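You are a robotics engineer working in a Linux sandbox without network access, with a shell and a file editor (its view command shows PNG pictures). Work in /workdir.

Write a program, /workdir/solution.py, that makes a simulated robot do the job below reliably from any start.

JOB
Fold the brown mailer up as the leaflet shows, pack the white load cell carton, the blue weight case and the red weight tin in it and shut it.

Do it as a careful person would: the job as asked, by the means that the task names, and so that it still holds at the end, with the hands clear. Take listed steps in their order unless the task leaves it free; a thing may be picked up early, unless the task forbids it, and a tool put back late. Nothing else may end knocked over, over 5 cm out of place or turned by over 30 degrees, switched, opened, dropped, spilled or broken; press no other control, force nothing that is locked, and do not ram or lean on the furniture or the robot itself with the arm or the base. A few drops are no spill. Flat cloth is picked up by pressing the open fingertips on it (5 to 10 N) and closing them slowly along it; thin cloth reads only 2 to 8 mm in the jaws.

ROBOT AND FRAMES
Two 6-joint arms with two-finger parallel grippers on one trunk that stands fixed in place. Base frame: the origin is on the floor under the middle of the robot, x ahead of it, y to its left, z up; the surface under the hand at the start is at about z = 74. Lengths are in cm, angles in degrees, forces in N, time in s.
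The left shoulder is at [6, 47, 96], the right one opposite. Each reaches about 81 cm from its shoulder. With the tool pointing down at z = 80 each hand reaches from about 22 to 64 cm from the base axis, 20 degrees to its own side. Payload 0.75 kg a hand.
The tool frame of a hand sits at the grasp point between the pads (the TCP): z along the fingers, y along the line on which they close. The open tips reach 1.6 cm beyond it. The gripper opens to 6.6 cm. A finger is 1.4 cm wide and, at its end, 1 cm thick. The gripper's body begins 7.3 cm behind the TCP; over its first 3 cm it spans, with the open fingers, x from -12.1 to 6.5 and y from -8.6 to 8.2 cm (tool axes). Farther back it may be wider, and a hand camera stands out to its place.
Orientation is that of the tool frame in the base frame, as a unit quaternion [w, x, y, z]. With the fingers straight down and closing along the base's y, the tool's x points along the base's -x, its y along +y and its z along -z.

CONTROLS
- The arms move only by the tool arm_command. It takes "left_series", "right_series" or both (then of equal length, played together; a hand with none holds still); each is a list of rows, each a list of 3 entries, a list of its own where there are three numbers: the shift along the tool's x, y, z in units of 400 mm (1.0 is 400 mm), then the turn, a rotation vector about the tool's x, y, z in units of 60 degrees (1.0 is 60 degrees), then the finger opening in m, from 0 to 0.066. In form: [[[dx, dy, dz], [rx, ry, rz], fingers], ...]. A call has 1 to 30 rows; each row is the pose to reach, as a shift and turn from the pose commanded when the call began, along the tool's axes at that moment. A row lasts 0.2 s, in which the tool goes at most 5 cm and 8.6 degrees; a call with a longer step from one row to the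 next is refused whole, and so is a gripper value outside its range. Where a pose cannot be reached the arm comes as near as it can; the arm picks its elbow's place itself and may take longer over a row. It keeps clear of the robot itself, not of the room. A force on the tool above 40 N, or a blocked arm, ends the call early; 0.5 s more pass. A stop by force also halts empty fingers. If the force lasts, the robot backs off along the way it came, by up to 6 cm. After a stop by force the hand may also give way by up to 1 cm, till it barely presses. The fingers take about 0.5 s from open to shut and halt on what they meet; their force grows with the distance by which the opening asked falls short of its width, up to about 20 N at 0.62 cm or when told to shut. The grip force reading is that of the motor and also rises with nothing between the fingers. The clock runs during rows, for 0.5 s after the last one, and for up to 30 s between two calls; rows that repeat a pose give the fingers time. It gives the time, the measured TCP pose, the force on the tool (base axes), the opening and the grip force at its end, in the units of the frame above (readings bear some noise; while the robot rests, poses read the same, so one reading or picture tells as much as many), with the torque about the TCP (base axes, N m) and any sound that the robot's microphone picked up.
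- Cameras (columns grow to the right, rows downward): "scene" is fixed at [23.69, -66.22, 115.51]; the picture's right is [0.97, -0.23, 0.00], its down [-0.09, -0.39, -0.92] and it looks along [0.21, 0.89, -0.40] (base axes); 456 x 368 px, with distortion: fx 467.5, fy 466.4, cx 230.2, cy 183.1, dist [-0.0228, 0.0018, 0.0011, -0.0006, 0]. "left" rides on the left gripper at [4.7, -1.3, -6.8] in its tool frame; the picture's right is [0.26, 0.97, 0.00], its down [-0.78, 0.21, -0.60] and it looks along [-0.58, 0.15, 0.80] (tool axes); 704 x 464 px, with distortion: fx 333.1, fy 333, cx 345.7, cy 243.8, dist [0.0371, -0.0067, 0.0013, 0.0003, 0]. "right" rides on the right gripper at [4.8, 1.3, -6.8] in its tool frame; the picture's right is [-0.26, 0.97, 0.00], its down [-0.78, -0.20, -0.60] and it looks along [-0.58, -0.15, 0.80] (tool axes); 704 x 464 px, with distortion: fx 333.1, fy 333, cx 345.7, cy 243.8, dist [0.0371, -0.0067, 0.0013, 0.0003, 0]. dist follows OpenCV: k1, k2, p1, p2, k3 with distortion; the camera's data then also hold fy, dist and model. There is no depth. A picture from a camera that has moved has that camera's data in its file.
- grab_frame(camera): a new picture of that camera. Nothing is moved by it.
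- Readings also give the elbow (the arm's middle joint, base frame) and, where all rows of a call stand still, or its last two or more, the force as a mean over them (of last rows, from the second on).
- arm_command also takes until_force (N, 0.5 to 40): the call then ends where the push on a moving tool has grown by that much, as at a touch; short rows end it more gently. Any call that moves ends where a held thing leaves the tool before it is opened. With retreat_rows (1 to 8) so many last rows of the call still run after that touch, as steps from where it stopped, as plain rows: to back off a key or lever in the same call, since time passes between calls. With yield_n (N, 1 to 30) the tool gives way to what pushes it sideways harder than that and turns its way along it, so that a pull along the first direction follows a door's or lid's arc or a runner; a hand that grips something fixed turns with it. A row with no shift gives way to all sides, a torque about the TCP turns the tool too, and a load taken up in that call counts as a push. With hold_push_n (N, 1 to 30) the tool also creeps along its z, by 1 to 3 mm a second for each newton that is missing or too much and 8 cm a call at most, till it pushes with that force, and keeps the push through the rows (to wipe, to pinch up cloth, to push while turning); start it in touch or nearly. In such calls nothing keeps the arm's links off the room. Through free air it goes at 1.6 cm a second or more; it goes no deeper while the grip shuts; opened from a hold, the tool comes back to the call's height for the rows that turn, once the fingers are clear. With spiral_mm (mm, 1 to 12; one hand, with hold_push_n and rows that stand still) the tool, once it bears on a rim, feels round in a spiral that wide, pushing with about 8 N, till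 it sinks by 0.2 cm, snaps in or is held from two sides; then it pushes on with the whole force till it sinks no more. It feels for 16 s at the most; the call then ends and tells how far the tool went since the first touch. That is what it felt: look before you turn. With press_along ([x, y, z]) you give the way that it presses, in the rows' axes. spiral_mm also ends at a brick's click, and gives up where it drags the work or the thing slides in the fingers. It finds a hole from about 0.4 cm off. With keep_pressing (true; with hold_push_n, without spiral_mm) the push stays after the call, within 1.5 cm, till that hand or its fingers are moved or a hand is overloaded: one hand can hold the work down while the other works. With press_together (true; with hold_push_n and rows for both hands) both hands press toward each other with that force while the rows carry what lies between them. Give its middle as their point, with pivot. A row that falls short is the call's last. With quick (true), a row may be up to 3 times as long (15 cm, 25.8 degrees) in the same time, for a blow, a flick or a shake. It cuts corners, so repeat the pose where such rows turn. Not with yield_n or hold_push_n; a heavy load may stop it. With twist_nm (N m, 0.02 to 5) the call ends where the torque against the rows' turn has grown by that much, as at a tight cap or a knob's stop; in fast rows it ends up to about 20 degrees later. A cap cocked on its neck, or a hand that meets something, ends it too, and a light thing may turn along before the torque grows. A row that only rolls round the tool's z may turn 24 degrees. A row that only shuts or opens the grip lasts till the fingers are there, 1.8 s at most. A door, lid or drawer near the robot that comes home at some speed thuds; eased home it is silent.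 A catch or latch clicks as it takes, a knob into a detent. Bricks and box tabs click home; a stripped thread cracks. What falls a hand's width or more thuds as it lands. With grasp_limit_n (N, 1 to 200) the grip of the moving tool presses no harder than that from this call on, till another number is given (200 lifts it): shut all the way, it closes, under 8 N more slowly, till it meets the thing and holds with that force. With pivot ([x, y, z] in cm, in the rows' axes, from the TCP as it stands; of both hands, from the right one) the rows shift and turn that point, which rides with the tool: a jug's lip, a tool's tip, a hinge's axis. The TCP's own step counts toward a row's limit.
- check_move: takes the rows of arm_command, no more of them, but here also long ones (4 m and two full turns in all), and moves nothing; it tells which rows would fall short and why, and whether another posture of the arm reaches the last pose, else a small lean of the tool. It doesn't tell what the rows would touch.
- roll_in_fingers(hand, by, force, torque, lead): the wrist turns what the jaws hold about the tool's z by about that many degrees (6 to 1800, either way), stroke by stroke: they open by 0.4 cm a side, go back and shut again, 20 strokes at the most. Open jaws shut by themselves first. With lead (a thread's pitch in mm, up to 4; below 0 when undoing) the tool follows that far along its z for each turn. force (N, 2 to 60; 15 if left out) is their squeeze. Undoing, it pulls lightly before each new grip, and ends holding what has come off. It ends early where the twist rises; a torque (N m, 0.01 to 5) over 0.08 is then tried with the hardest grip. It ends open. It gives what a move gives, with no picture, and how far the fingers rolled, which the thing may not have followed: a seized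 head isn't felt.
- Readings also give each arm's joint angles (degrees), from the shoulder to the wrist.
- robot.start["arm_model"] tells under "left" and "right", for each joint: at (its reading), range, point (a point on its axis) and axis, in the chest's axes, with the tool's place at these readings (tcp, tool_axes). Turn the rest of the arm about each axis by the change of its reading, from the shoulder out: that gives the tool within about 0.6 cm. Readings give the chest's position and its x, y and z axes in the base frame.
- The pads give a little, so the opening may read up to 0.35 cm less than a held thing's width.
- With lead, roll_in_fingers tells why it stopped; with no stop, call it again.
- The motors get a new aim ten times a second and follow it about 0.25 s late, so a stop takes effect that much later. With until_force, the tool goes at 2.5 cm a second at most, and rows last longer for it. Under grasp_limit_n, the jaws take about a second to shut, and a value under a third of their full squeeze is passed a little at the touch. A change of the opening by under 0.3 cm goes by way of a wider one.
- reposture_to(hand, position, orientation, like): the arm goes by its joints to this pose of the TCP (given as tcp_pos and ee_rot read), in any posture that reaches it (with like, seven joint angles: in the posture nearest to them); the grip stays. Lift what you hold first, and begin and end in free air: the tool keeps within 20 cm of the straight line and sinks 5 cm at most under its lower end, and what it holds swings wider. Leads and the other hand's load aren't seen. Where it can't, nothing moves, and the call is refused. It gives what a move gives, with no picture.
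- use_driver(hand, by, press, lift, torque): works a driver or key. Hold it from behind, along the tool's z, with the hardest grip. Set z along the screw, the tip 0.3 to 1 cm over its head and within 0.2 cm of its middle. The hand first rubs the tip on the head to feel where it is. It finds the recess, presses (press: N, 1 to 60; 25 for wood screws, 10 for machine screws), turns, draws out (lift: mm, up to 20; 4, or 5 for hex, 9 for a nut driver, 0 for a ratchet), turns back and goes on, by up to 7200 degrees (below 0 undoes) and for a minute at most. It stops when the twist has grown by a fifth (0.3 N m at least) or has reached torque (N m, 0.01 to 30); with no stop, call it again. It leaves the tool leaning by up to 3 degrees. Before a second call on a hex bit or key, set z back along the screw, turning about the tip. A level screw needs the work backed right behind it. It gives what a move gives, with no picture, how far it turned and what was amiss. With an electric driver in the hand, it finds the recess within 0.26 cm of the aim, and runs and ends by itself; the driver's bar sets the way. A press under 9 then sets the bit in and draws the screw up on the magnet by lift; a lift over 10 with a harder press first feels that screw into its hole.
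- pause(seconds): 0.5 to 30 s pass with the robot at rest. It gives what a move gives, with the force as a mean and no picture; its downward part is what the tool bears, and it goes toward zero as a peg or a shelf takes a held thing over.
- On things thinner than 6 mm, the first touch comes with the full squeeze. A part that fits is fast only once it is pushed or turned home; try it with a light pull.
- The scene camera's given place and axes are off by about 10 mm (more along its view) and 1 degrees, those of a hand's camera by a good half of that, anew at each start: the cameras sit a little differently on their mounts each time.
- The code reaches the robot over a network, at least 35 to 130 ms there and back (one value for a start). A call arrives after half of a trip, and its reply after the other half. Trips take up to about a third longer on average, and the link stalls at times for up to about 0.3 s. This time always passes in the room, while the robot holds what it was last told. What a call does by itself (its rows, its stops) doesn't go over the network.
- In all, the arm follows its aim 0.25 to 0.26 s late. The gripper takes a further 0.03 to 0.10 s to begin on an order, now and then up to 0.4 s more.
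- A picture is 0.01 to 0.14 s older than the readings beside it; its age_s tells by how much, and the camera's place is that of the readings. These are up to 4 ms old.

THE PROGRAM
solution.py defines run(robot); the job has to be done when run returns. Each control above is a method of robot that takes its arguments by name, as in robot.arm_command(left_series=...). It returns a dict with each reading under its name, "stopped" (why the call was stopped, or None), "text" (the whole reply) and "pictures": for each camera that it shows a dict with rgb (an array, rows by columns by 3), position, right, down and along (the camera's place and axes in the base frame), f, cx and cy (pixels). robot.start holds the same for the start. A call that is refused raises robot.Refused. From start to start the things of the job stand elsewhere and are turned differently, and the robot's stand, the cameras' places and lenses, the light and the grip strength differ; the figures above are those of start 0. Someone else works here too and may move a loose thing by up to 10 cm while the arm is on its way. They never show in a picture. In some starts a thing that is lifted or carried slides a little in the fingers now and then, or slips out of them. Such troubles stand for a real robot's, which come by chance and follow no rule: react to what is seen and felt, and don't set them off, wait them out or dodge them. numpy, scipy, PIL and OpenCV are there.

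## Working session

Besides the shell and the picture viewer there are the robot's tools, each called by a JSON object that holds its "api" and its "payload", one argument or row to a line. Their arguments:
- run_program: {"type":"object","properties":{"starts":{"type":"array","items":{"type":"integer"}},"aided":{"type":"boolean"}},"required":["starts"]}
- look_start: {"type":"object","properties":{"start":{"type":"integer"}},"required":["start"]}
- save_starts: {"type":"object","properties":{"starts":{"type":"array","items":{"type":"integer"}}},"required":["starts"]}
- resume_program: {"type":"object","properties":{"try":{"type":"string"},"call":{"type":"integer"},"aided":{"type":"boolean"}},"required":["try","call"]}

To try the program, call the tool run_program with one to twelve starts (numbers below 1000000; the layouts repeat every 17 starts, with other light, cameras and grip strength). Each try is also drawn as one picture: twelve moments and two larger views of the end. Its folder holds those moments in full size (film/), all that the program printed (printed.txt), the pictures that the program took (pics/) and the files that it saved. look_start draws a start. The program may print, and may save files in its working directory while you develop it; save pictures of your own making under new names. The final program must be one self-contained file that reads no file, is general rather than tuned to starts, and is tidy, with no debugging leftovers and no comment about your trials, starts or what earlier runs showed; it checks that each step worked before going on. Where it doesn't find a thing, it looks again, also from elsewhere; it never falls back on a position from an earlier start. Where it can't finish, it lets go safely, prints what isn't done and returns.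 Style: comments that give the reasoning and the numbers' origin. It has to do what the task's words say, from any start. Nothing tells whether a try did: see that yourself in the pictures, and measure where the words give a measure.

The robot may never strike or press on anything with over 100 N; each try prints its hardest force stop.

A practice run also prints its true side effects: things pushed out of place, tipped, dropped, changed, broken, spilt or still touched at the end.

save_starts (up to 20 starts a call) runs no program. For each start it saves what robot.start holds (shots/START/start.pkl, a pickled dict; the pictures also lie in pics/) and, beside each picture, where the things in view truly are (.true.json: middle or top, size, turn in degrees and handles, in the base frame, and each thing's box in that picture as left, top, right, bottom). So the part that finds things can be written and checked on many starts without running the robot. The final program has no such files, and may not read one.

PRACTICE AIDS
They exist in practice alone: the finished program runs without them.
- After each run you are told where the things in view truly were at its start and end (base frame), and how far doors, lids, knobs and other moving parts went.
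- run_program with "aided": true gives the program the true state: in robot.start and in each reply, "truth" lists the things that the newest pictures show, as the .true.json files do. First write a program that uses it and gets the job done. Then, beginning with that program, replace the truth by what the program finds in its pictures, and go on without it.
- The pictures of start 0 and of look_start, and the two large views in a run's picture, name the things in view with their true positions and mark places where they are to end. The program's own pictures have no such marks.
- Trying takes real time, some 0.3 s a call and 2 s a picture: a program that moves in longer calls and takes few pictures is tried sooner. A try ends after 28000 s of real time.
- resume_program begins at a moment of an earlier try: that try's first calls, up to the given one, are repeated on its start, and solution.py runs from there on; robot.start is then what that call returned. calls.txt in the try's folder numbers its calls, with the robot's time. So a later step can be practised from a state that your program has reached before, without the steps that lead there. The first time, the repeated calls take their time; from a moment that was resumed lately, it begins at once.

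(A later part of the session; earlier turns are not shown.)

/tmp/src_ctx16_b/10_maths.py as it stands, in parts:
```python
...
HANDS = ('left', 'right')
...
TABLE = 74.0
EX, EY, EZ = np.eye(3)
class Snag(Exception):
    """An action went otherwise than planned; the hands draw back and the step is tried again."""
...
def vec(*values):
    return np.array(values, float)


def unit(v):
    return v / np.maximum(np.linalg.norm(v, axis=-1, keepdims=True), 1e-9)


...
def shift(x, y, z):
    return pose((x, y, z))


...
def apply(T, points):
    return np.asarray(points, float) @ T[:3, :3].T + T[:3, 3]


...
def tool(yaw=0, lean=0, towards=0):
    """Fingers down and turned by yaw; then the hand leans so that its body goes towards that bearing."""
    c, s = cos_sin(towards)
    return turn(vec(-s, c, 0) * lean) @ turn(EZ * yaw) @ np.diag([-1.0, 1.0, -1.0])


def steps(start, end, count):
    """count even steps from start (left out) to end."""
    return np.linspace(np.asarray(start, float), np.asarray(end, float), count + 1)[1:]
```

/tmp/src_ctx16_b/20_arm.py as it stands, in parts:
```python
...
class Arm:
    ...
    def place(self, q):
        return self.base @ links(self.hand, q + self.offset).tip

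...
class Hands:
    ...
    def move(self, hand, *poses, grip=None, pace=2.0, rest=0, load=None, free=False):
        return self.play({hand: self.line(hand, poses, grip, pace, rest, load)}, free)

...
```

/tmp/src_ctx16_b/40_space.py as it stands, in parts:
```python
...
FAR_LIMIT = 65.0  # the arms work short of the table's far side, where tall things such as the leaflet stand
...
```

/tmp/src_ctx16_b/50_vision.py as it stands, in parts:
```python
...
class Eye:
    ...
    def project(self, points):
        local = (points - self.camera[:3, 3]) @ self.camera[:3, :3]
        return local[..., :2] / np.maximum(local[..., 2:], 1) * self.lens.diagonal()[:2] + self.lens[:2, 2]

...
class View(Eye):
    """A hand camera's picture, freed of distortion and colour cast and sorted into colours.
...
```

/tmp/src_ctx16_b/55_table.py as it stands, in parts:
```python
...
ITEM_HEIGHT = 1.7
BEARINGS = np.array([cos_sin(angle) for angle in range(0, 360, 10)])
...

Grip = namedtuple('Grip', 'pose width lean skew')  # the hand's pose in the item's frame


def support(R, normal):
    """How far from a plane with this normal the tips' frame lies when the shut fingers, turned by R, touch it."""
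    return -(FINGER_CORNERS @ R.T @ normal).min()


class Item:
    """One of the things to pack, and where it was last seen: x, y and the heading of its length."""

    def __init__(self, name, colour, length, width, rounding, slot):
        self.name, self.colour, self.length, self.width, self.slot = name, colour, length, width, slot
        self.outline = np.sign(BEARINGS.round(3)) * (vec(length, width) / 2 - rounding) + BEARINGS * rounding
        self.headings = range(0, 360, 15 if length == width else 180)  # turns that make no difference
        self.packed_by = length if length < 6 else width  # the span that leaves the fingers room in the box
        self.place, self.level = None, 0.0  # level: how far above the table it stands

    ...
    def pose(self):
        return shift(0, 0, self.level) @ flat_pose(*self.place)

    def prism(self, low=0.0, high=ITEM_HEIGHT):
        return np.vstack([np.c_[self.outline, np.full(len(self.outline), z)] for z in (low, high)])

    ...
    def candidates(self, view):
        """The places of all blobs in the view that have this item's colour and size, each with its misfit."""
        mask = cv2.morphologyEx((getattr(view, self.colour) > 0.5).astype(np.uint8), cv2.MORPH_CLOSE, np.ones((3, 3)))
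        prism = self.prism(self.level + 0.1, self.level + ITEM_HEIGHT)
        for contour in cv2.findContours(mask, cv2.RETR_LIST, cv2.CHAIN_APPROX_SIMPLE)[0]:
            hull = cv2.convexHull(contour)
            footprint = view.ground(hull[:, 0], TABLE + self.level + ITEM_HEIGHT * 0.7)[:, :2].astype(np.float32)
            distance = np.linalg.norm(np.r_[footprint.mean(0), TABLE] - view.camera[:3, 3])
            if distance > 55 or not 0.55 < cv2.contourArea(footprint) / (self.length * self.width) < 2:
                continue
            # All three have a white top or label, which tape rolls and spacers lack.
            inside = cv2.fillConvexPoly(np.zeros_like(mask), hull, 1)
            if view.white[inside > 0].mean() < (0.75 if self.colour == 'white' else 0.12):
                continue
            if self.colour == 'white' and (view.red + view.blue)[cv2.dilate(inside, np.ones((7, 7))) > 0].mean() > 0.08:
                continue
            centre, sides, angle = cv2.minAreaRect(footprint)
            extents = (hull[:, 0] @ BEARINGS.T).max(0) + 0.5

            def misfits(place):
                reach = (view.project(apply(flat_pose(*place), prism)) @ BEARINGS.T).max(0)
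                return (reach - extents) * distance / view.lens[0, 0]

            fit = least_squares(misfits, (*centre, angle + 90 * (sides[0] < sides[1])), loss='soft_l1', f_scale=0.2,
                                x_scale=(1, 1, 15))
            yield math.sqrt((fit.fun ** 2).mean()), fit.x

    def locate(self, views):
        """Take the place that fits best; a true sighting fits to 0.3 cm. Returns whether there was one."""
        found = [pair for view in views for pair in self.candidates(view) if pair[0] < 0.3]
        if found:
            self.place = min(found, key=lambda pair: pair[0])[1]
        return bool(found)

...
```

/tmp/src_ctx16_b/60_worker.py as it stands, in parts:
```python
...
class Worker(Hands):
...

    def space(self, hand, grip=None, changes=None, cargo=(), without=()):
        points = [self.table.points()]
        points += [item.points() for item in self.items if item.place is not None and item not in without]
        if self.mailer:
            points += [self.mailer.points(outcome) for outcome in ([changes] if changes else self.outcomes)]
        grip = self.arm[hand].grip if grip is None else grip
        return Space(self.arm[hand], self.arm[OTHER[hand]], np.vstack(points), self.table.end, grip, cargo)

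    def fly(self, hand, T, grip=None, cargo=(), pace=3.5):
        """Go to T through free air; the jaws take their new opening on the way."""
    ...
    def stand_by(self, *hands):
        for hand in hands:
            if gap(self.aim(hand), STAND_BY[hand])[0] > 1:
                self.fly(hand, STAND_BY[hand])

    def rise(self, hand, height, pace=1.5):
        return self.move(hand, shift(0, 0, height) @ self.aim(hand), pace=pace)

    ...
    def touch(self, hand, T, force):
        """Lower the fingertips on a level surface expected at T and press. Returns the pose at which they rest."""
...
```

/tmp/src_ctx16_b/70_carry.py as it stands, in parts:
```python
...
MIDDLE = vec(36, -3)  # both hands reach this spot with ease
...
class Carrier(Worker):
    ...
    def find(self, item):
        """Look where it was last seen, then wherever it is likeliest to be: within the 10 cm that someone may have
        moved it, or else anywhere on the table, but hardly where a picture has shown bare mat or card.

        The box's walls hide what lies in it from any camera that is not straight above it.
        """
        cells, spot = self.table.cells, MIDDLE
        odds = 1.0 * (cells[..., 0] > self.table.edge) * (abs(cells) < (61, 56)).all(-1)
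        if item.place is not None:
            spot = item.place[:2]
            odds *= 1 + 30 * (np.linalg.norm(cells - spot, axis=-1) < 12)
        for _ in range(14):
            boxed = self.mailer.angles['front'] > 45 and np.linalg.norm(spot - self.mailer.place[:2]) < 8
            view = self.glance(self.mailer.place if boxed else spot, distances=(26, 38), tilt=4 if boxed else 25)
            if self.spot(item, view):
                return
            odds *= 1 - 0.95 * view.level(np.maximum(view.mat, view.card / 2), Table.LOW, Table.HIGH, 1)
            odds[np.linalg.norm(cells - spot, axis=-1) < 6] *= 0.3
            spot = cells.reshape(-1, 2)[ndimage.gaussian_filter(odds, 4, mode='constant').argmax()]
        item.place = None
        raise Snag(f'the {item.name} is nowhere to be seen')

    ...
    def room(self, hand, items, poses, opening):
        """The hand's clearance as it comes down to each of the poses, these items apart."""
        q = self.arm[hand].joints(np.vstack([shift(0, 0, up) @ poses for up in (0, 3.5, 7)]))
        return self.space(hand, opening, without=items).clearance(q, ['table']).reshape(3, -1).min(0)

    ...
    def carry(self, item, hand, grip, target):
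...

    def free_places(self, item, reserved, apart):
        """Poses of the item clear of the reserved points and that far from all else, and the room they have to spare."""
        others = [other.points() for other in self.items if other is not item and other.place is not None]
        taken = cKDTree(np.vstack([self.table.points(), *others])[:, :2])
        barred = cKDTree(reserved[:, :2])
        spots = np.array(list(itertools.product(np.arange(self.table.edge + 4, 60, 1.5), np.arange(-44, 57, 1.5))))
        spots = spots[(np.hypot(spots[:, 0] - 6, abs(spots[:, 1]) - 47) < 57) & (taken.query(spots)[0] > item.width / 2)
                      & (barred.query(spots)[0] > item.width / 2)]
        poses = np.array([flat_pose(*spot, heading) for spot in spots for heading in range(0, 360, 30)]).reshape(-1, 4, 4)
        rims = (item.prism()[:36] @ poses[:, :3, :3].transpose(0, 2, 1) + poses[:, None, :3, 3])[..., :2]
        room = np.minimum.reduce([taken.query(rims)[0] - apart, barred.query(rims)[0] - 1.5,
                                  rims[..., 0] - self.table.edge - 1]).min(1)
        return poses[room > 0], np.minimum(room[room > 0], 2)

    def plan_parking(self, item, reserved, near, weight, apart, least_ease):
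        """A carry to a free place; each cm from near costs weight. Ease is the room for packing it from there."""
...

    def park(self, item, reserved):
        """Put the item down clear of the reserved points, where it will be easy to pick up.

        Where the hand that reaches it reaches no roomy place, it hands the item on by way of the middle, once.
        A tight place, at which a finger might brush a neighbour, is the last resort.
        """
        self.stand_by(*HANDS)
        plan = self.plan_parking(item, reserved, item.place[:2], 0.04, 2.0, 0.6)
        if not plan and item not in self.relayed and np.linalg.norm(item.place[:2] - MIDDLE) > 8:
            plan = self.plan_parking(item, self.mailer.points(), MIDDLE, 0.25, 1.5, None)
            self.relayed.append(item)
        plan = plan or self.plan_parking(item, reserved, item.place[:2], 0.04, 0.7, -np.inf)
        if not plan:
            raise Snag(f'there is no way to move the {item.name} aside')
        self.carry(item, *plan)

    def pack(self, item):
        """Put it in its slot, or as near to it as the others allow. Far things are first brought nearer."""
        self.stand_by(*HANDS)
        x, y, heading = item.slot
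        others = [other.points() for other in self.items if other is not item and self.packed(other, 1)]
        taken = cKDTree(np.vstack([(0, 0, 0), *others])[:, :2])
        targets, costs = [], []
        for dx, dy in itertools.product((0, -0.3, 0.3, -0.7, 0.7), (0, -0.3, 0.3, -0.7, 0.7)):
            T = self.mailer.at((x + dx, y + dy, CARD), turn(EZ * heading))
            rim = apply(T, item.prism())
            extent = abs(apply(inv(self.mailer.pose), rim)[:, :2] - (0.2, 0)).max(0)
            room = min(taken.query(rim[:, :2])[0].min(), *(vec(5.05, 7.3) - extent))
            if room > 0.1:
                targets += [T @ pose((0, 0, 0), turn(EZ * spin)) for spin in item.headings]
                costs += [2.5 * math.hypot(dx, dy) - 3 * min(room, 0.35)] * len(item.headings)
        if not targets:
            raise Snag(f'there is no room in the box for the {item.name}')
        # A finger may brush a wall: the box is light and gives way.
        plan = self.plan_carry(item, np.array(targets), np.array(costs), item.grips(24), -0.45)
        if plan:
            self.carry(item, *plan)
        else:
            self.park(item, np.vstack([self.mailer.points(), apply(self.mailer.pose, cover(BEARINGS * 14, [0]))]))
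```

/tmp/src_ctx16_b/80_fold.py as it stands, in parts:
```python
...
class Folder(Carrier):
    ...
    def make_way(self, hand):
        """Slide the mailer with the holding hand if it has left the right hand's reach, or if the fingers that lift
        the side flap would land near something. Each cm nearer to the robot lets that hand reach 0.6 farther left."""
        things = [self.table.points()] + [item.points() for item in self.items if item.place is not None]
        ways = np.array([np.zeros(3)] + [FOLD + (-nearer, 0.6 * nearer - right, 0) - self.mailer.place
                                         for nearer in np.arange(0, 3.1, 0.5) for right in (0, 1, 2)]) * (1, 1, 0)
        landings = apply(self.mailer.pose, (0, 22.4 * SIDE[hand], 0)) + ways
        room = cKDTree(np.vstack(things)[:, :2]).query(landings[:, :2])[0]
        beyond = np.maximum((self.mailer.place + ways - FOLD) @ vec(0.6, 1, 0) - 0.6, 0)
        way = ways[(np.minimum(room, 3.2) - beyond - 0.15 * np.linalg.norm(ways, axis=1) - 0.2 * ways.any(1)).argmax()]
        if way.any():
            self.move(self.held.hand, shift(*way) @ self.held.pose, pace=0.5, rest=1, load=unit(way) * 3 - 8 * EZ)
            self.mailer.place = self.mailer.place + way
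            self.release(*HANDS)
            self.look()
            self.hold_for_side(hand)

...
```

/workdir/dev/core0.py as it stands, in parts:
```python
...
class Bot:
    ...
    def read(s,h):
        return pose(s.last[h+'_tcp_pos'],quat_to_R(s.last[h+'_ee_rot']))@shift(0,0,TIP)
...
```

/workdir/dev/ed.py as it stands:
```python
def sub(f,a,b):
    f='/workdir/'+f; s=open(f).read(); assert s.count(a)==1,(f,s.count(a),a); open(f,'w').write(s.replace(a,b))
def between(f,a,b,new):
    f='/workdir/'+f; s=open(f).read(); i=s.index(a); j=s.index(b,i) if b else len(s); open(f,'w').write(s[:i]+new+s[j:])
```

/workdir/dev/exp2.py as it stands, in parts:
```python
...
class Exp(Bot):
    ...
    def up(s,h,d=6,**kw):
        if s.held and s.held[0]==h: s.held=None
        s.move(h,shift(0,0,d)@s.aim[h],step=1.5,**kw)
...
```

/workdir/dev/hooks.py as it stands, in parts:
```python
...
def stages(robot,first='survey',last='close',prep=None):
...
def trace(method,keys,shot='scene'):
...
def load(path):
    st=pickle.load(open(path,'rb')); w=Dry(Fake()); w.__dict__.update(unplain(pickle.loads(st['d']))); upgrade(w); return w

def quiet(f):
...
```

View /tmp/a.png

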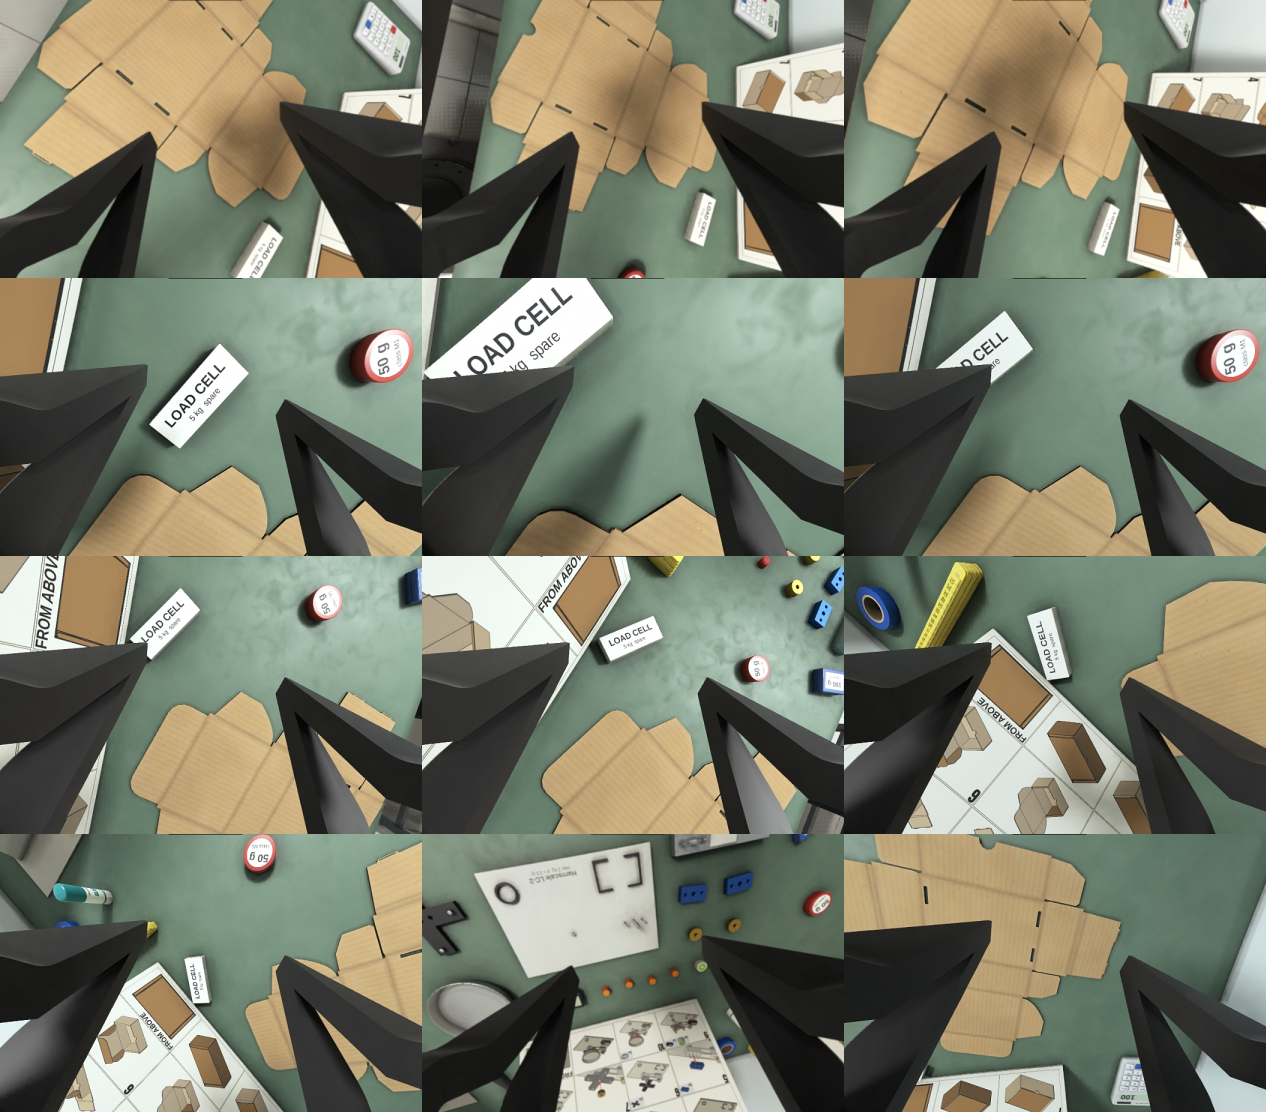

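```bash
cd /workdir; grep -n "class Fake\|class Dry" -A12 dev/*.py | head -50; cat runs/091_start172/pics/081_left.json | head -c 600
```

```text
dev/off.py:4:class Fake:
dev/off.py-5-    Refused=ValueError
dev/off.py-6-    def __init__(s): s.start=pickle.load(open('/workdir/shots/4/start.pkl','rb')); s.t=0; s.n=0
dev/off.py-7-    def arm_command(s,**k):
dev/off.py-8-        s.n+=1; s.t+=.5+.2*max(len(v) for v in k.values()); return {**s.start,'text':'','stopped':None,'time_s':s.t}
dev/off.py-9-    def pause(s,seconds): s.t+=seconds; return {**s.start,'time_s':s.t}
dev/off.py-10-    def reposture_to(s,**k): return s.start
dev/off.py:11:class Dry(Job):
dev/off.py-12-    "kinematics only: everything works as planned"
dev/off.py-13-    closed=0.3
dev/off.py-14-    def joints(s,h): return s.arm[h].q
dev/off.py-15-    def tip(s,h): return s.aim(h)
dev/off.py-16-    def width(s,h): return s.arm[h].grip or s.closed
dev/off.py-17-    def holds(s,h,g): return True
dev/off.py-18-    def touch(s,h,T,f): return _touch(s,h,T,f)
dev/off.py-19-    def pinch_wall(s,*a):
dev/off.py-20-        s.closed=1; T=super().pinch_wall(*a); return T
dev/off.py-21-    def release(s,*h): super().release(*h)
dev/off.py-22-    def look(s,*n):
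dev/off.py-23-        s.mailer.angles.update(s.outcomes[0]); s.outcomes=[{}]
{"position": [46.26, 6.53, 108.31], "right": [-0.7259, 0.6219, -0.294], "down": [0.5482, 0.7812, 0.299], "along": [0.4156, 0.0558, -0.9078], "f": 333.1, "cx": 345.7, "cy": 243.8, "fy": 333.0, "dist": [0.0371, -0.0067, 0.0013, 0.0003, 0], "model": "radial", "age_s": 0.098}
```

```bash
cd /workdir; sed -n 1,3p dev/off.py; sed -n 24,45p dev/off.py; cat > /tmp/v1.py <<'E'
exec(open('/workdir/dev/off.py').read())
import json,glob
from PIL import Image
def view(w,p):
    d=json.load(open(p[:-3]+'json')); d['rgb']=np.array(Image.open(p).convert('RGB')); return View(d,w.arm[p.split('_')[-1][:-4]])
if __name__=='__main__':
  w=load('/workdir/runs/091_start172/ck_survey.pkl'); it=w.items[0]
  for p in sorted(glob.glob('/workdir/runs/091_start172/pics/*.png'))[22:]:
    v=view(w,p); uv=v.project(vec(63.5,7.1,TABLE+1))
    if (uv>20).all() and (uv<(680,440)).all():
        print(p[-13:],uv.round(),round(np.linalg.norm(v.camera[:3,3]-(63.5,7,74))),[(round(m,2),x.round(1)) for m,x in it.candidates(v)])
        if '081' in p:
            u,vv=uv.astype(int); cv2.imwrite('/tmp/b.png',cv2.resize((v.white[vv-70:vv+70,u-70:u+70]*255).astype(np.uint8),None,fx=3,fy=3,interpolation=0))
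E
python /tmp/v1.py
```

```text
import glob,pickle,time
exec(''.join(open(f).read() for f in sorted(glob.glob('/workdir/src/[0-9]*.py')))); STATES=[]; exec(open('/workdir/dev/hooks.py').read())
Item.covers_mat=lambda s,v: True
        s.best_view([OTHER[s.held.hand]] if s.held else HANDS,np.r_[1,1,3,[12 if k in n else 1 for k in CREASES]],np.r_[.2,.2,.8,np.full(16,4.)])
    def picture(s,h): return None
    def spot(s,i,v): return True
    def find(s,i): pass
    def fly(s,h,T,grip=None,*a,**k):
        g=s.arm[h].grip if grip is None else grip; c=s.space(h,g).clearance(s.arm[h].joints(T))[0]
        if c<1.0: print('     tight fly',h,round(c,1),traceback.extract_stack()[-2].name)
        return super().fly(h,T,grip,*a,**k)
    def play(s,series,free=False):
        for h,rows in series.items():
            m=joint_margin(s.arm[h].joints(np.array([r.pose for r in rows]))).min()
            if m<2: print('     margin',h,round(m,1),[f.name for f in traceback.extract_stack()[-4:-1]])
        return super().play(series,free)
    def roomiest(s,hand,options,stages):
        room=np.min([s.space(hand,g,c).clearance(s.arm[hand].joints(np.array([p(o) for o in options])),('table','things')) for p,g,c in stages],0); print('     room',hand,room.round(1))
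        return super().roomiest(hand,options,stages)
def offline(place,items=(),**ang):
    w=Dry(Fake()); w.mailer=Mailer(place); LONG={v:k for k,v in SHORT.items()}; w.mailer.angles.update({LONG[k]:v for k,v in ang.items()})
    w.lens=np.array([[333,0,345.7],[0,333,243.8],[0,0,1]]); w.size=(704,464); w.table.solid[:]=False; w.table.mat[2:]=True; w.table.solid[:2,7:34,:35]=True
    for it,p in zip(w.items,items): it.place=vec(*p)
    for h in HANDS: w.arm[h].q=solve(h,STAND_BY[h]); w.arm[h].command=STAND_BY[h]
    return w
/064_left.png [216. 140.] 19 [(0.02, array([57.3,  7.7, 69.7]))]
/066_left.png [179. 112.] 13 []
/069_left.png [226. 146.] 19 [(1.34, array([63.2,  6.9, 60.3]))]
/072_left.png [277. 115.] 29 [(1.09, array([67.8, 30.1, 91.4])), (0.04, array([63.5,  7.2, 58.8]))]
/074_left.png [349. 138.] 31 [(0.09, array([63.5,  7. , 58.4]))]
/079_left.png [343. 149.] 29 [(1.28, array([ 90.7, -19.4, 122.6]))]
/081_left.png [329. 243.] 39 []
084_right.png [656. 239.] 72 [(2.44, array([ 29.3, -25. ,  86.7]))]
/088_left.png [100. 386.] 58 []
/106_left.png [216. 355.] 58 [(3.58, array([20.6,  6.6, 85.8]))]
111_right.png [653. 293.] 71 [(2.46, array([ 29.2, -23. ,  91.6]))]
114_right.png [511. 427.] 50 [(3.63, array([ 28.9, -26.5,  89.8])), (2.37, array([ 20.5, -24.9,  99.1]))]
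118_right.png [508. 315.] 49 [(3.23, array([ 28.8, -25.3,  87.9])), (2.49, array([ 19.5, -19.7,  79.2]))]
127_right.png [566. 248.] 59 [(0.78, array([ 71.2, -14.7,  25.6]))]
129_right.png [668. 336.] 70 [(2.5, array([ 28.7, -24.6,  93.8])), (5.77, array([ 21. , -54. ,  87.3]))]
/133_left.png [200. 404.] 56 []
138_right.png [633. 281.] 71 [(2.28, array([ 29.1, -23.3,  90.8]))]
142_right.png [491. 352.] 65 [(2.49, array([ 28.9, -25.8,  93. ]))]
147_right.png [548. 385.] 52 [(3.44, array([ 28.8, -26.4,  89.6])), (2.62, array([ 18.9, -24.4,  91.6])), (0.91, array([19.8, -2. , 84. ]))]
/150_left.png [ 30. 290.] 58 []
153_right.png [531. 295.] 63 [(2.83, array([ 28.9, -25.8,  89.8]))]
156_right.png [455. 307.] 54 [(0.82, array([ 67.2, -27.3, 179. ])), (1.13, array([ 71.3, -16.1, 185.2])), (1.71, array([ 40.7, -35.4, 149.4])), (2.65, array([ 29. , -24.3,  89.9]))]
/163_left.png [284. 255.] 47 []
180_right.png [515. 396.] 64 [(1.12, array([ 63.3, -48.9, 105. ])), (2.72, array([ 28.9, -25.8,  89.6])), (6.55, array([ 21.3, -43.6,  93.6]))]
/185_left.png [ 64. 274.] 62 []
188_right.png [409. 418.] 54 [(3.77, array([ 29. , -26.5,  88.5])), (2.79, array([19. , -3. , 91.6]))]
193_right.png [403. 365.] 48 [(2.22, array([ 67. , -27.7,  40.1])), (1.09, array([ 29.3, -21.3,  97.1]))]
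/198_left.png [208. 345.] 52 []
/204_left.png [249. 266.] 51 []
208_right.png [466. 300.] 53 []
221_right.png [561. 378.] 68 [(2.77, array([ 28.6, -25. ,  92.4]))]
/224_left.png [147. 361.] 60 [(2.97, array([21.1,  9.3, 91.8]))]
```

View /tmp/b.png

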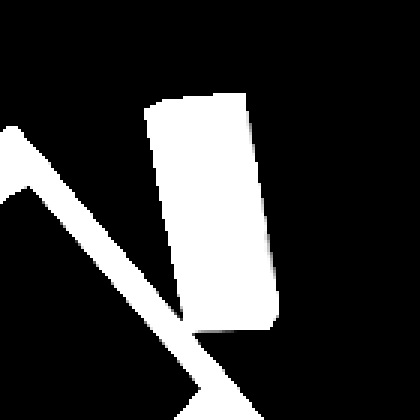

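```bash
cd /workdir; python - <<'E'
exec(open('dev/ed.py').read())
sub('src/55_table.py',"""Grip = namedtuple('Grip', 'pose width lean skew')  # the hand's pose in the item's frame

""","""Grip = namedtuple('Grip', 'pose width lean skew')  # the hand's pose in the item's frame


def patches(mask):
    \"\"\"The convex hulls of the mask's patches, and of the parts into which they fall at necks under 15 pixels wide.\"\"\"
    def disc(size):
        return cv2.getStructuringElement(cv2.MORPH_ELLIPSE, (size, size))

    mask = cv2.morphologyEx(mask.astype(np.uint8), cv2.MORPH_CLOSE, np.ones((3, 3)))
    yield from map(cv2.convexHull, cv2.findContours(mask, cv2.RETR_LIST, cv2.CHAIN_APPROX_SIMPLE)[0])
    count, cores = cv2.connectedComponents(cv2.erode(ndimage.binary_fill_holes(mask).astype(np.uint8), disc(15)))
    for k in range(1, count):
        part = cv2.findNonZero(cv2.dilate((cores == k).astype(np.uint8), disc(17)) & mask)
        if part is not None:
            yield cv2.convexHull(part)

""")
sub('src/55_table.py',"""        \"\"\"The places of all blobs in the view that have this item's colour and size, each with its misfit.\"\"\"
        mask = cv2.morphologyEx((getattr(view, self.colour) > 0.5).astype(np.uint8), cv2.MORPH_CLOSE, np.ones((3, 3)))
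""","""        \"\"\"The places of all patches in the view that have this item's colour and size, each with its misfit.\"\"\"
""")
sub('src/55_table.py',"""        for contour in cv2.findContours(mask, cv2.RETR_LIST, cv2.CHAIN_APPROX_SIMPLE)[0]:
            hull = cv2.convexHull(contour)
""","""        for hull in patches(getattr(view, self.colour) > 0.5):
""")
sub('src/55_table.py',"cv2.fillConvexPoly(np.zeros_like(mask), hull, 1)","cv2.fillConvexPoly(np.zeros(view.mat.shape, np.uint8), hull, 1)")
E
python /tmp/v1.py | head -8
cat > /tmp/v2.py <<'E'
exec(open('/tmp/v1.py').read().split("if __name__")[0])
import sys
_p=patches
def old(mask):
    mask = cv2.morphologyEx(mask.astype(np.uint8), cv2.MORPH_CLOSE, np.ones((3, 3)))
    return map(cv2.convexHull, cv2.findContours(mask, cv2.RETR_LIST, cv2.CHAIN_APPROX_SIMPLE)[0])
n=0;extra=0;ch=[]
for d in sys.argv[1:]:
    w=load(d+'/ck_survey.pkl'); ps=sorted(glob.glob(d+'/pics/*t.png'))
    for p in ps[:34]+ps[-30::2]:
        v=view(w,p)
        for it in w.items:
            patches=old; a=[c for c in it.candidates(v) if c[0]<0.3]
            patches=_p; b=[c for c in it.candidates(v) if c[0]<0.3]; n+=bool(a)
            if a: ch.append(np.linalg.norm(min(a,key=lambda c:c[0])[1][:2]-min(b,key=lambda c:c[0])[1][:2]))
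            for m,x in b:
                if all(np.linalg.norm(x[:2]-y[:2])>1 for _,y in a): print(d[-8:],p[-13:],it.colour,round(m,2),x.round(1),'start',it.place.round(0))
print(n,np.sort(ch)[-6:])
E
(python /tmp/v2.py runs/091_start17* > /tmp/o1 & python /tmp/v2.py runs/091_start18* > /tmp/o2; wait); cat /tmp/o1 /tmp/o2 | head -60
```

```text
/064_left.png [216. 140.] 19 [(0.02, array([57.3,  7.7, 69.7])), (0.06, array([57.3,  7.7, 69.6]))]
/066_left.png [179. 112.] 13 [(1.05, array([63.5,  7.4, 55. ]))]
/069_left.png [226. 146.] 19 [(1.34, array([63.2,  6.9, 60.3])), (1.67, array([63.2,  6.9, 61.1]))]
/072_left.png [277. 115.] 29 [(1.09, array([67.8, 30.1, 91.4])), (0.04, array([63.5,  7.2, 58.8])), (0.09, array([63.5,  7.2, 58.7]))]
/074_left.png [349. 138.] 31 [(0.09, array([63.5,  7. , 58.4])), (0.14, array([63.5,  7. , 58.2]))]
/079_left.png [343. 149.] 29 [(1.28, array([ 90.7, -19.4, 122.6])), (0.07, array([63.6,  7.3, 58.7])), (1.1, array([ 92.5, -19.9, 140.4]))]
/081_left.png [329. 243.] 39 [(0.07, array([63.6,  7.2, 59.1]))]
084_right.png [656. 239.] 72 [(2.44, array([ 29.3, -25. ,  86.7])), (0.83, array([ 29.5, -25.3,  81.8]))]
start171 /029_left.png white 0.29 [30.1 -5.2 40.6] start [30. -4. 38.]
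start172 /079_left.png white 0.07 [63.6  7.3 58.7] start [57.  8. 71.]
start172 /081_left.png white 0.07 [63.6  7.2 59.1] start [57.  8. 71.]
start178 /089_left.png white 0.26 [53.3 33.2 56.3] start [51. -7. 78.]
start178 /096_left.png white 0.19 [53.5 33.2 59.9] start [51. -7. 78.]
185 [0.   0.   0.   0.   0.   0.01]
start183 087_right.png white 0.3 [ 70.4  -2.7 166.9] start [ 53. -17. 150.]
start186 586_right.png white 0.17 [ 34.    2.9 177.6] start [ 58. -11. 112.]
223 [0.01 0.01 0.01 0.02 0.02 0.09]
```

```bash
cd /workdir; grep -E "carry white|found" runs/091_start178/log.txt | head -3 | cut -c1-100; python - <<'E'
exec(open('dev/ed.py').read())
sub('src/55_table.py',"for pair in self.candidates(view) if pair[0] < 0.3]","for pair in self.candidates(view)\n                 if pair[0] < 0.3 and pair[1][0] < FAR_LIMIT + 2]  # beyond that, it is a picture in the leaflet")
sub('src/70_carry.py',"""            odds *= 1 + 30 * (np.linalg.norm(cells - spot, axis=-1) < 12)
        for _ in range(14):""","""            odds += 60 * (cells[..., 0] > self.table.edge) * (np.linalg.norm(cells - spot, axis=-1) < 12)
        for _ in range(16):""")
sub('src/70_carry.py',"< 6] *= 0.3","< 6] *= 0.4")
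sub('src/70_carry.py',"""    def free_places(self, item, reserved, apart):
        \"\"\"Poses of the item clear of the reserved points and that far from all else, and the room they have to spare.\"\"\"
        others = [other.points() for other in self.items if other is not item and other.place is not None]
        taken = cKDTree(np.vstack([self.table.points(), *others])[:, :2])
        barred = cKDTree(reserved[:, :2])
""","""    def rake(self, item):
        \"\"\"Press the shut fingertips on a thing that no grip reaches, and slide it to where one has most room.\"\"\"
        taken = cKDTree(np.vstack([self.clutter(item), self.mailer.points()])[:, :2])
        rim, grips = apply(item.pose(), item.prism()), item.pose() @ [grip.pose for grip in item.grips(24)]
        apart = min(taken.query(rim[:, :2])[0].min(), 1) - 0.1
        ways = [way for way in np.c_[np.vstack([BEARINGS[::2] * length for length in (4, 7, 10)]), np.zeros(54)]
                if taken.query((rim + steps(0 * way, way, 10)[:, None])[..., :2])[0].min() > apart
                and (rim + way)[:, 0].min() > self.table.edge + 1]
        turns = [tool(*angles) for angles in itertools.product(range(0, 360, 30), range(0, 57, 8), range(90, 271, 20))]
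        tips = np.array([pose((*item.place[:2], TABLE + ITEM_HEIGHT + support(R, EZ)), R) for R in turns])
        plans = []
        for hand in HANDS:
            at_start = np.minimum(self.room(hand, [item], tips, 0), 1.5)
            k = (at_start - tips[:, 2, 2]).argmax()  # the steeper, the better
            plans += [(min(self.room(hand, [item], shift(*way) @ grips, item.opening).max(), 1.5)
                       - np.linalg.norm(way) / 20, hand, tips[k], way) for way in ways
                      if min(at_start[k], self.room(hand, [item], shift(*way) @ tips[[k]], 0)[0]) > 0.3]
        if not plans:
            raise Snag(f'no hand gets at the {item.name}')
        _, hand, T, way = max(plans, key=lambda plan: plan[0])
        self.fly(hand, shift(0, 0, 4) @ T, 0)
        T = self.touch(hand, T, 5)
        self.move(hand, shift(*way) @ T, pace=0.6, rest=1, load=unit(way) * 2 - 5 * EZ)
        item.place = item.place + way
        self.rise(hand, 5, 0.5)

    def free_places(self, item, reserved, apart):
        \"\"\"Poses of the item clear of the reserved points and that far from all else, and the room they have to spare.\"\"\"
        taken, barred = cKDTree(self.clutter(item)[:, :2]), cKDTree(reserved[:, :2])
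""")
between('src/70_carry.py',"    def park(self, item, reserved):","    def pack(self","""    def park(self, item, reserved, may_rake=True):
        \"\"\"Put the item down clear of the reserved points, where it will be easy to pick up.

        Where the hand that reaches it reaches no roomy place, it hands the item on by way of the middle, once.
        A tight place, at which a finger might brush a neighbour, is the last resort.
        \"\"\"
        self.stand_by(*HANDS)
        plan = self.plan_parking(item, reserved, item.place[:2], 0.04, 2.0, 0.6)
        if not plan and item not in self.relayed and np.linalg.norm(item.place[:2] - MIDDLE) > 8:
            plan = self.plan_parking(item, self.mailer.points(), MIDDLE, 0.25, 1.5, None)
            self.relayed += [item] * bool(plan)
        plan = plan or self.plan_parking(item, reserved, item.place[:2], 0.04, 0.7, -np.inf)
        if plan:
            self.carry(item, *plan)
        elif may_rake and not item.level:
            self.rake(item)
            self.find(item)
            self.park(item, reserved, False)
        else:
            raise Snag(f'there is no way to move the {item.name} aside')

""")
sub('src/60_worker.py',"""    def space(self, hand, grip=None, changes=None, cargo=(), without=()):
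        points = [self.table.points()]
        points += [item.points() for item in self.items if item.place is not None and item not in without]
""","""    def clutter(self, *without):
        \"\"\"Points on all that stands on the table but the mailer and these items.\"\"\"
        return np.vstack([self.table.points()]
                         + [item.points() for item in self.items if item.place is not None and item not in without])

    def space(self, hand, grip=None, changes=None, cargo=(), without=()):
        points = [self.clutter(*without)]
""")
sub('src/80_fold.py',"        things = [self.table.points()] + [item.points() for item in self.items if item.place is not None]\n","")
sub('src/80_fold.py',"cKDTree(np.vstack(things)[:, :2])","cKDTree(self.clutter()[:, :2])")
E
dev/b.sh runs/091_start172/ck_survey.pkl <<'E'
trace('rake','')
run=quiet(lambda robot: stages(robot,'make_room','make_room'))
E
```

```text
   carry white left lean 42 skew 28 w 3.4 [51.1 -7.4 77.8] -> [54. 34.] 30
   found  [51.1 -7.3 77.8] blue [ 36.6 -11.2 116.1] r
   found  [53.7 33.3 58.6] blue [ 36.6 -11.2 116.1] r
runs/091_start172/ck_survey.pkl resume at 45
```

{"api": "resume_program", "payload": {
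  "try": "091_start172",
  "call": 45
}}

```text
start 172: the program ran to its end; ended at 345 s after 105 calls; force stops 0; side effects: none; picture: runs/092_start172/film.png
truly, at the start (base frame, cm): brown mailer middle [35.5, 30.7, 74.1], turned -105.0 degrees; white load cell carton middle [57.3, 8.0, 74.8], turned -110.0 degrees; brown mailer inside top [35.9, 30.6, 74.3], turned -105.0 degrees; blue weight case middle [28.6, -8.8, 74.8], turned 27.0 degrees; red weight tin middle [43.5, -1.4, 74.8], turned -45.0 degrees; brown mailer front wall middle [27.3, 32.9, 74.1], turned to 0.0 degrees (shut 90.0, open 0.0); brown mailer left front ear middle [30.3, 43.5, 74.1], turned to -0.0 degrees (shut 90.0, open 0.0); brown mailer left outer wall middle [38.7, 42.0, 74.1], turned to -0.0 degrees (shut 90.0, open 0.0); brown mailer left wall top middle [39.5, 45.1, 74.1], turned to 0.0 degrees (shut 90.0, open 0.0); blue spacer middle [36.5, -19.0, 74.6], turned -86.0 degrees; brown mailer back wall middle [43.8, 28.4, 74.1], turned to -0.0 degrees (shut 90.0, open 0.0); brown mailer left back ear middle [46.6, 39.0, 74.1], turned to 0.0 degrees (shut 90.0, open 0.0); brown mailer right inner wall middle [30.7, 13.1, 74.1], turned to 0.0 degrees (shut 90.0, open 0.0); brown mailer left inner wall middle [40.4, 48.2, 74.1], turned to 0.0 degrees (shut 90.0, open 0.0); brown mailer right front ear middle [24.5, 22.3, 74.1], turned to -0.0 degrees (shut 90.0, open 0.0); thumb nut middle [44.0, -19.0, 74.7], turned 0.0 degrees
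truly, at the end (base frame, cm): brown mailer middle [35.5, 30.7, 74.1], turned -105.0 degrees; white load cell carton middle [60.4, 7.7, 75.7], turned -117.0 degrees; blue weight case middle [28.6, -8.8, 74.8], turned 27.0 degrees; red weight tin middle [43.5, -1.4, 74.8], turned -45.0 degrees; brown mailer right lid wing middle [49.4, 16.7, 74.1], turned to 0.0 degrees (shut 90.0, open 0.0); brown mailer tuck flap middle [59.6, 24.0, 74.1], turned to -0.0 degrees (shut 90.0, open 0.0); brown mailer lid middle [51.9, 26.2, 74.1], turned to -0.0 degrees (shut 90.0, open 0.0); mailer leaflet middle [77.4, 21.1, 87.3], turned -88.0 degrees; brown mailer right back ear middle [40.7, 17.8, 74.1], turned to 0.0 degrees (shut 90.0, open 0.0); brown mailer back wall middle [43.8, 28.4, 74.1], turned to -0.0 degrees (shut 90.0, open 0.0); balance base middle [36.5, -47.0, 76.8], turned -90.0 degrees; brown mailer left lid wing middle [54.6, 35.6, 74.1], turned to 0.0 degrees (shut 90.0, open 0.0); brown mailer right outer wall middle [32.4, 19.3, 74.1], turned to -0.0 degrees (shut 90.0, open 0.0); brown mailer right inner wall middle [30.7, 13.1, 74.1], turned to 0.0 degrees (shut 90.0, open 0.0); pan pad middle [51.5, -41.5, 74.9], turned -90.0 degrees; blue spacer middle [36.5, -27.5, 74.6], turned -95.0 degrees
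truly, parts that move: brown mailer front wall turns from 90 (shut) to 0 (open) degrees: 0 at the start, 0 to 0 on the way, 0 at the end; brown mailer left front ear turns from 90 (shut) to 0 (open) degrees: -0 at the start, -0 to -0 on the way, -0 at the end; brown mailer left outer wall turns from 90 (shut) to 0 (open) degrees: -0 at the start, -0 to -0 on the way, -0 at the end; brown mailer left wall top turns from 90 (shut) to 0 (open) degrees: 0 at the start, 0 to 0 on the way, 0 at the end; brown mailer back wall turns from 90 (shut) to 0 (open) degrees: -0 at the start, -0 to -0 on the way, -0 at the end; brown mailer left back ear turns from 90 (shut) to 0 (open) degrees: 0 at the start, 0 to 0 on the way, 0 at the end; brown mailer right inner wall turns from 90 (shut) to 0 (open) degrees: 0 at the start, 0 to 0 on the way, 0 at the end; brown mailer left inner wall turns from 90 (shut) to 0 (open) degrees: 0 at the start, 0 to 0 on the way, 0 at the end
move the white load cell carton aside

real 182 pic time 39
```

```bash
cd /workdir; d=$(ls -d runs/* | tail -1); cut -c1-130 $d/log.txt; for s in 171 185 182; do grep -B4 -A3 "FORCE" runs/091_start$s/log.txt | cut -c1-130; echo; done
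```

```text
   carry white left lean 24 skew 28 w 3.4 [57.   7.9 70.6] -> [59. 46.] 120
   found  [63.5  7.2 58.7] blue [28.5 -9.  26.8] red 
While trying to move the white load cell carton aside: the white load cell carton has moved.
   found  [63.5  7.1 58.4] blue [28.5 -9.  26.8] red 
   touch l rise -0.21 e [0.1 0.1 0. ] Fz 6
 154 rake     l [ 22.4 -14.4   1. ] e [-0.8 -0.1 -1. ] F [ 8 -5 -4] g 0.0 17 o [1 1 0] dM None 0 
 157 rake     l [ 23.5 -14.7   7.5] e [ 0.3 -0.4  0.4] F [ 0  0 -4] g 0.0 18 o [2 0 0] dM None 0 
   found  [62.5  6.8 57.1] blue [28.5 -9.  26.8] red 
While trying to move the white load cell carton aside: there is no way to move the white load cell carton aside.
   found  [62.7  6.6 59.2] blue [28.5 -9.  26.8] red 
   touch l rise -0.21 e [-0.1 -0.   0. ] Fz 9
 198 rake     l [ 21.5 -14.9   0.8] e [-1.   0.1 -1.3] F [ 8 -7 -4] g 0.01 18 o [0 0 1] dM None 0 
 201 rake     l [ 22.7 -15.    7.2] e [ 0.1 -0.1  0.1] F [ 1  0 -4] g 0.01 17 o [ 0  1 -1] dM None 0 
   found  [62.1  6.5 60.1] blue [28.5 -9.  26.8] red 
While trying to move the white load cell carton aside: there is no way to move the white load cell carton aside.
   found  [62.3  6.4 60.5] blue [28.5 -9.  26.8] red 
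   touch l rise -0.24 e [-0.2  0.  -0. ] Fz 11
 242 rake     l [ 21.  -15.    0.7] e [-1.2  0.2 -1.3] F [ 7 -6 -4] g 0.01 15 o [-1 -1  0] dM None 0 
 245 rake     l [ 22.1 -15.3   7.2] e [-0.2 -0.1  0.1] F [ 1 -1 -4] g 0.01 15 o [0 0 0] dM None 0 
   found  [61.   7.2 59.9] blue [28.5 -9.  26.8] red 
While trying to move the white load cell carton aside: there is no way to move the white load cell carton aside.
   found  [60.9  7.  62.8] blue [28.5 -9.  26.8] red 
While trying to move the white load cell carton aside: something lies under the left hand.
While trying to move the white load cell carton aside: the white load cell carton is nowhere to be seen.
Traceback (most recent call last):
  File "solution.py", line 2455, in stages
    getattr(w,name)()
    ~~~~~~~~~~~~~~~^^
  File "solution.py", line 2276, in make_room
    self.pursue(f'move the {item.name} aside', lambda: aside(item),
    ~~~~~~~~~~~^^^^^^^^^^^^^^^^^^^^^^^^^^^^^^^^^^^^^^^^^^^^^^^^^^^^
  File "solution.py", line 2214, in pursue
    raise GiveUp(f'could not {aim}')
<run_path>.GiveUp: could not move the white load cell carton aside

real 182 pic time 39
   carry white left lean 0 skew 0 w 3.4 [ 39.4  48.8 120.5] -> [34.1  2.7] 0
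   found  [34.2  3.   1.5] blue [ 55.9  44.6 179.1] r
  1078 #486 look r [0.95] [0.1 0.1 0.2] [33.7  0.1 -1.1]  
   carry blue left lean 6 skew 0 w 5.6 [ 55.9  44.6 179.1] -> [36.3 -2.4] 89
   !! 499 ['row 1 (left hand): FORCE at 40 N (the readings are fro']
While trying to pack the blue weight case: stopped in row 1 (left hand): the force on the tool passed its limit at 40 N (the readi
   found  [36.3 -3.  88.9] red [46.7 51.9 44.4]
  1120 #508 look l [0.8] [0.1 0.1 0.2] [33.9 -0.5 -1.1]  

   found  [ 35.3 -13.   25.7] red [ 27.8 -15.9  68.3]
   found  [ 58.3 -24.4 179.1] red [ 27.8 -15.9  68.3]
CKPT make_room 83 t 197 pics 27 cpu 54
   touch l rise -0.23 e [-0.2  0.2 -0. ] Fz 18
   !! 90 ['row 3 (left hand): FORCE at 40 N (the readings are fro']
While trying to slide the blank into place: stopped in row 3 (left hand): the force on the tool passed its limit at 40 N (the read
   223 #97 look l [0.96] [0.1 0.1 0.2] [33.5 18.9 30.8]  
   touch l rise -0.24 e [-0.2  0.2  0. ] Fz 14

   touch r rise -0.09 e [-0.2 -0.3  0. ] Fz 12
   !! 406 ['row 4 (right hand): left; the commanded pose is now th']
   !! 407 ['row 2 (right hand): left; the commanded pose is now th']
   !! 409 ['row 4 (right hand): left; the commanded pose is now th']
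   !! 414 ['heard: click, click', 'row 4 (right hand): FORCE at 40 N (the readings are fr']
While trying to lock the right wall: stopped in row 4 (right hand): the force on the tool passed its limit at 40 N (the readings a
   974 #421 look r [0.87] [0.1 0.1 0.2] [41.3  6.1 -0.6]  Router 90 Rtop 70 Rinner 97
   986 #426 look l [0.81] [0.1 0.1 0.2] [41.3  6.2 -0.7]  
```

```bash
cd /workdir; wc -l src/*.py; ls /tmp/src_ctx16_b; for f in src/[0-9]*.py; do diff -q $f /tmp/src_ctx16_b/$(basename $f); done
```

```text
   112 src/10_maths.py
   223 src/20_arm.py
   105 src/30_mailer.py
   104 src/40_space.py
   394 src/50_vision.py
   152 src/55_table.py
   274 src/60_worker.py
   241 src/70_carry.py
   414 src/80_fold.py
   170 src/85_lid.py
   174 src/90_job.py
  2363 total
10_maths.py
20_arm.py
30_mailer.py
40_space.py
50_vision.py
55_table.py
60_worker.py
70_carry.py
80_fold.py
85_lid.py
90_job.py
Files src/55_table.py and /tmp/src_ctx16_b/55_table.py differ
Files src/60_worker.py and /tmp/src_ctx16_b/60_worker.py differ
Files src/70_carry.py and /tmp/src_ctx16_b/70_carry.py differ
Files src/80_fold.py and /tmp/src_ctx16_b/80_fold.py differ
```

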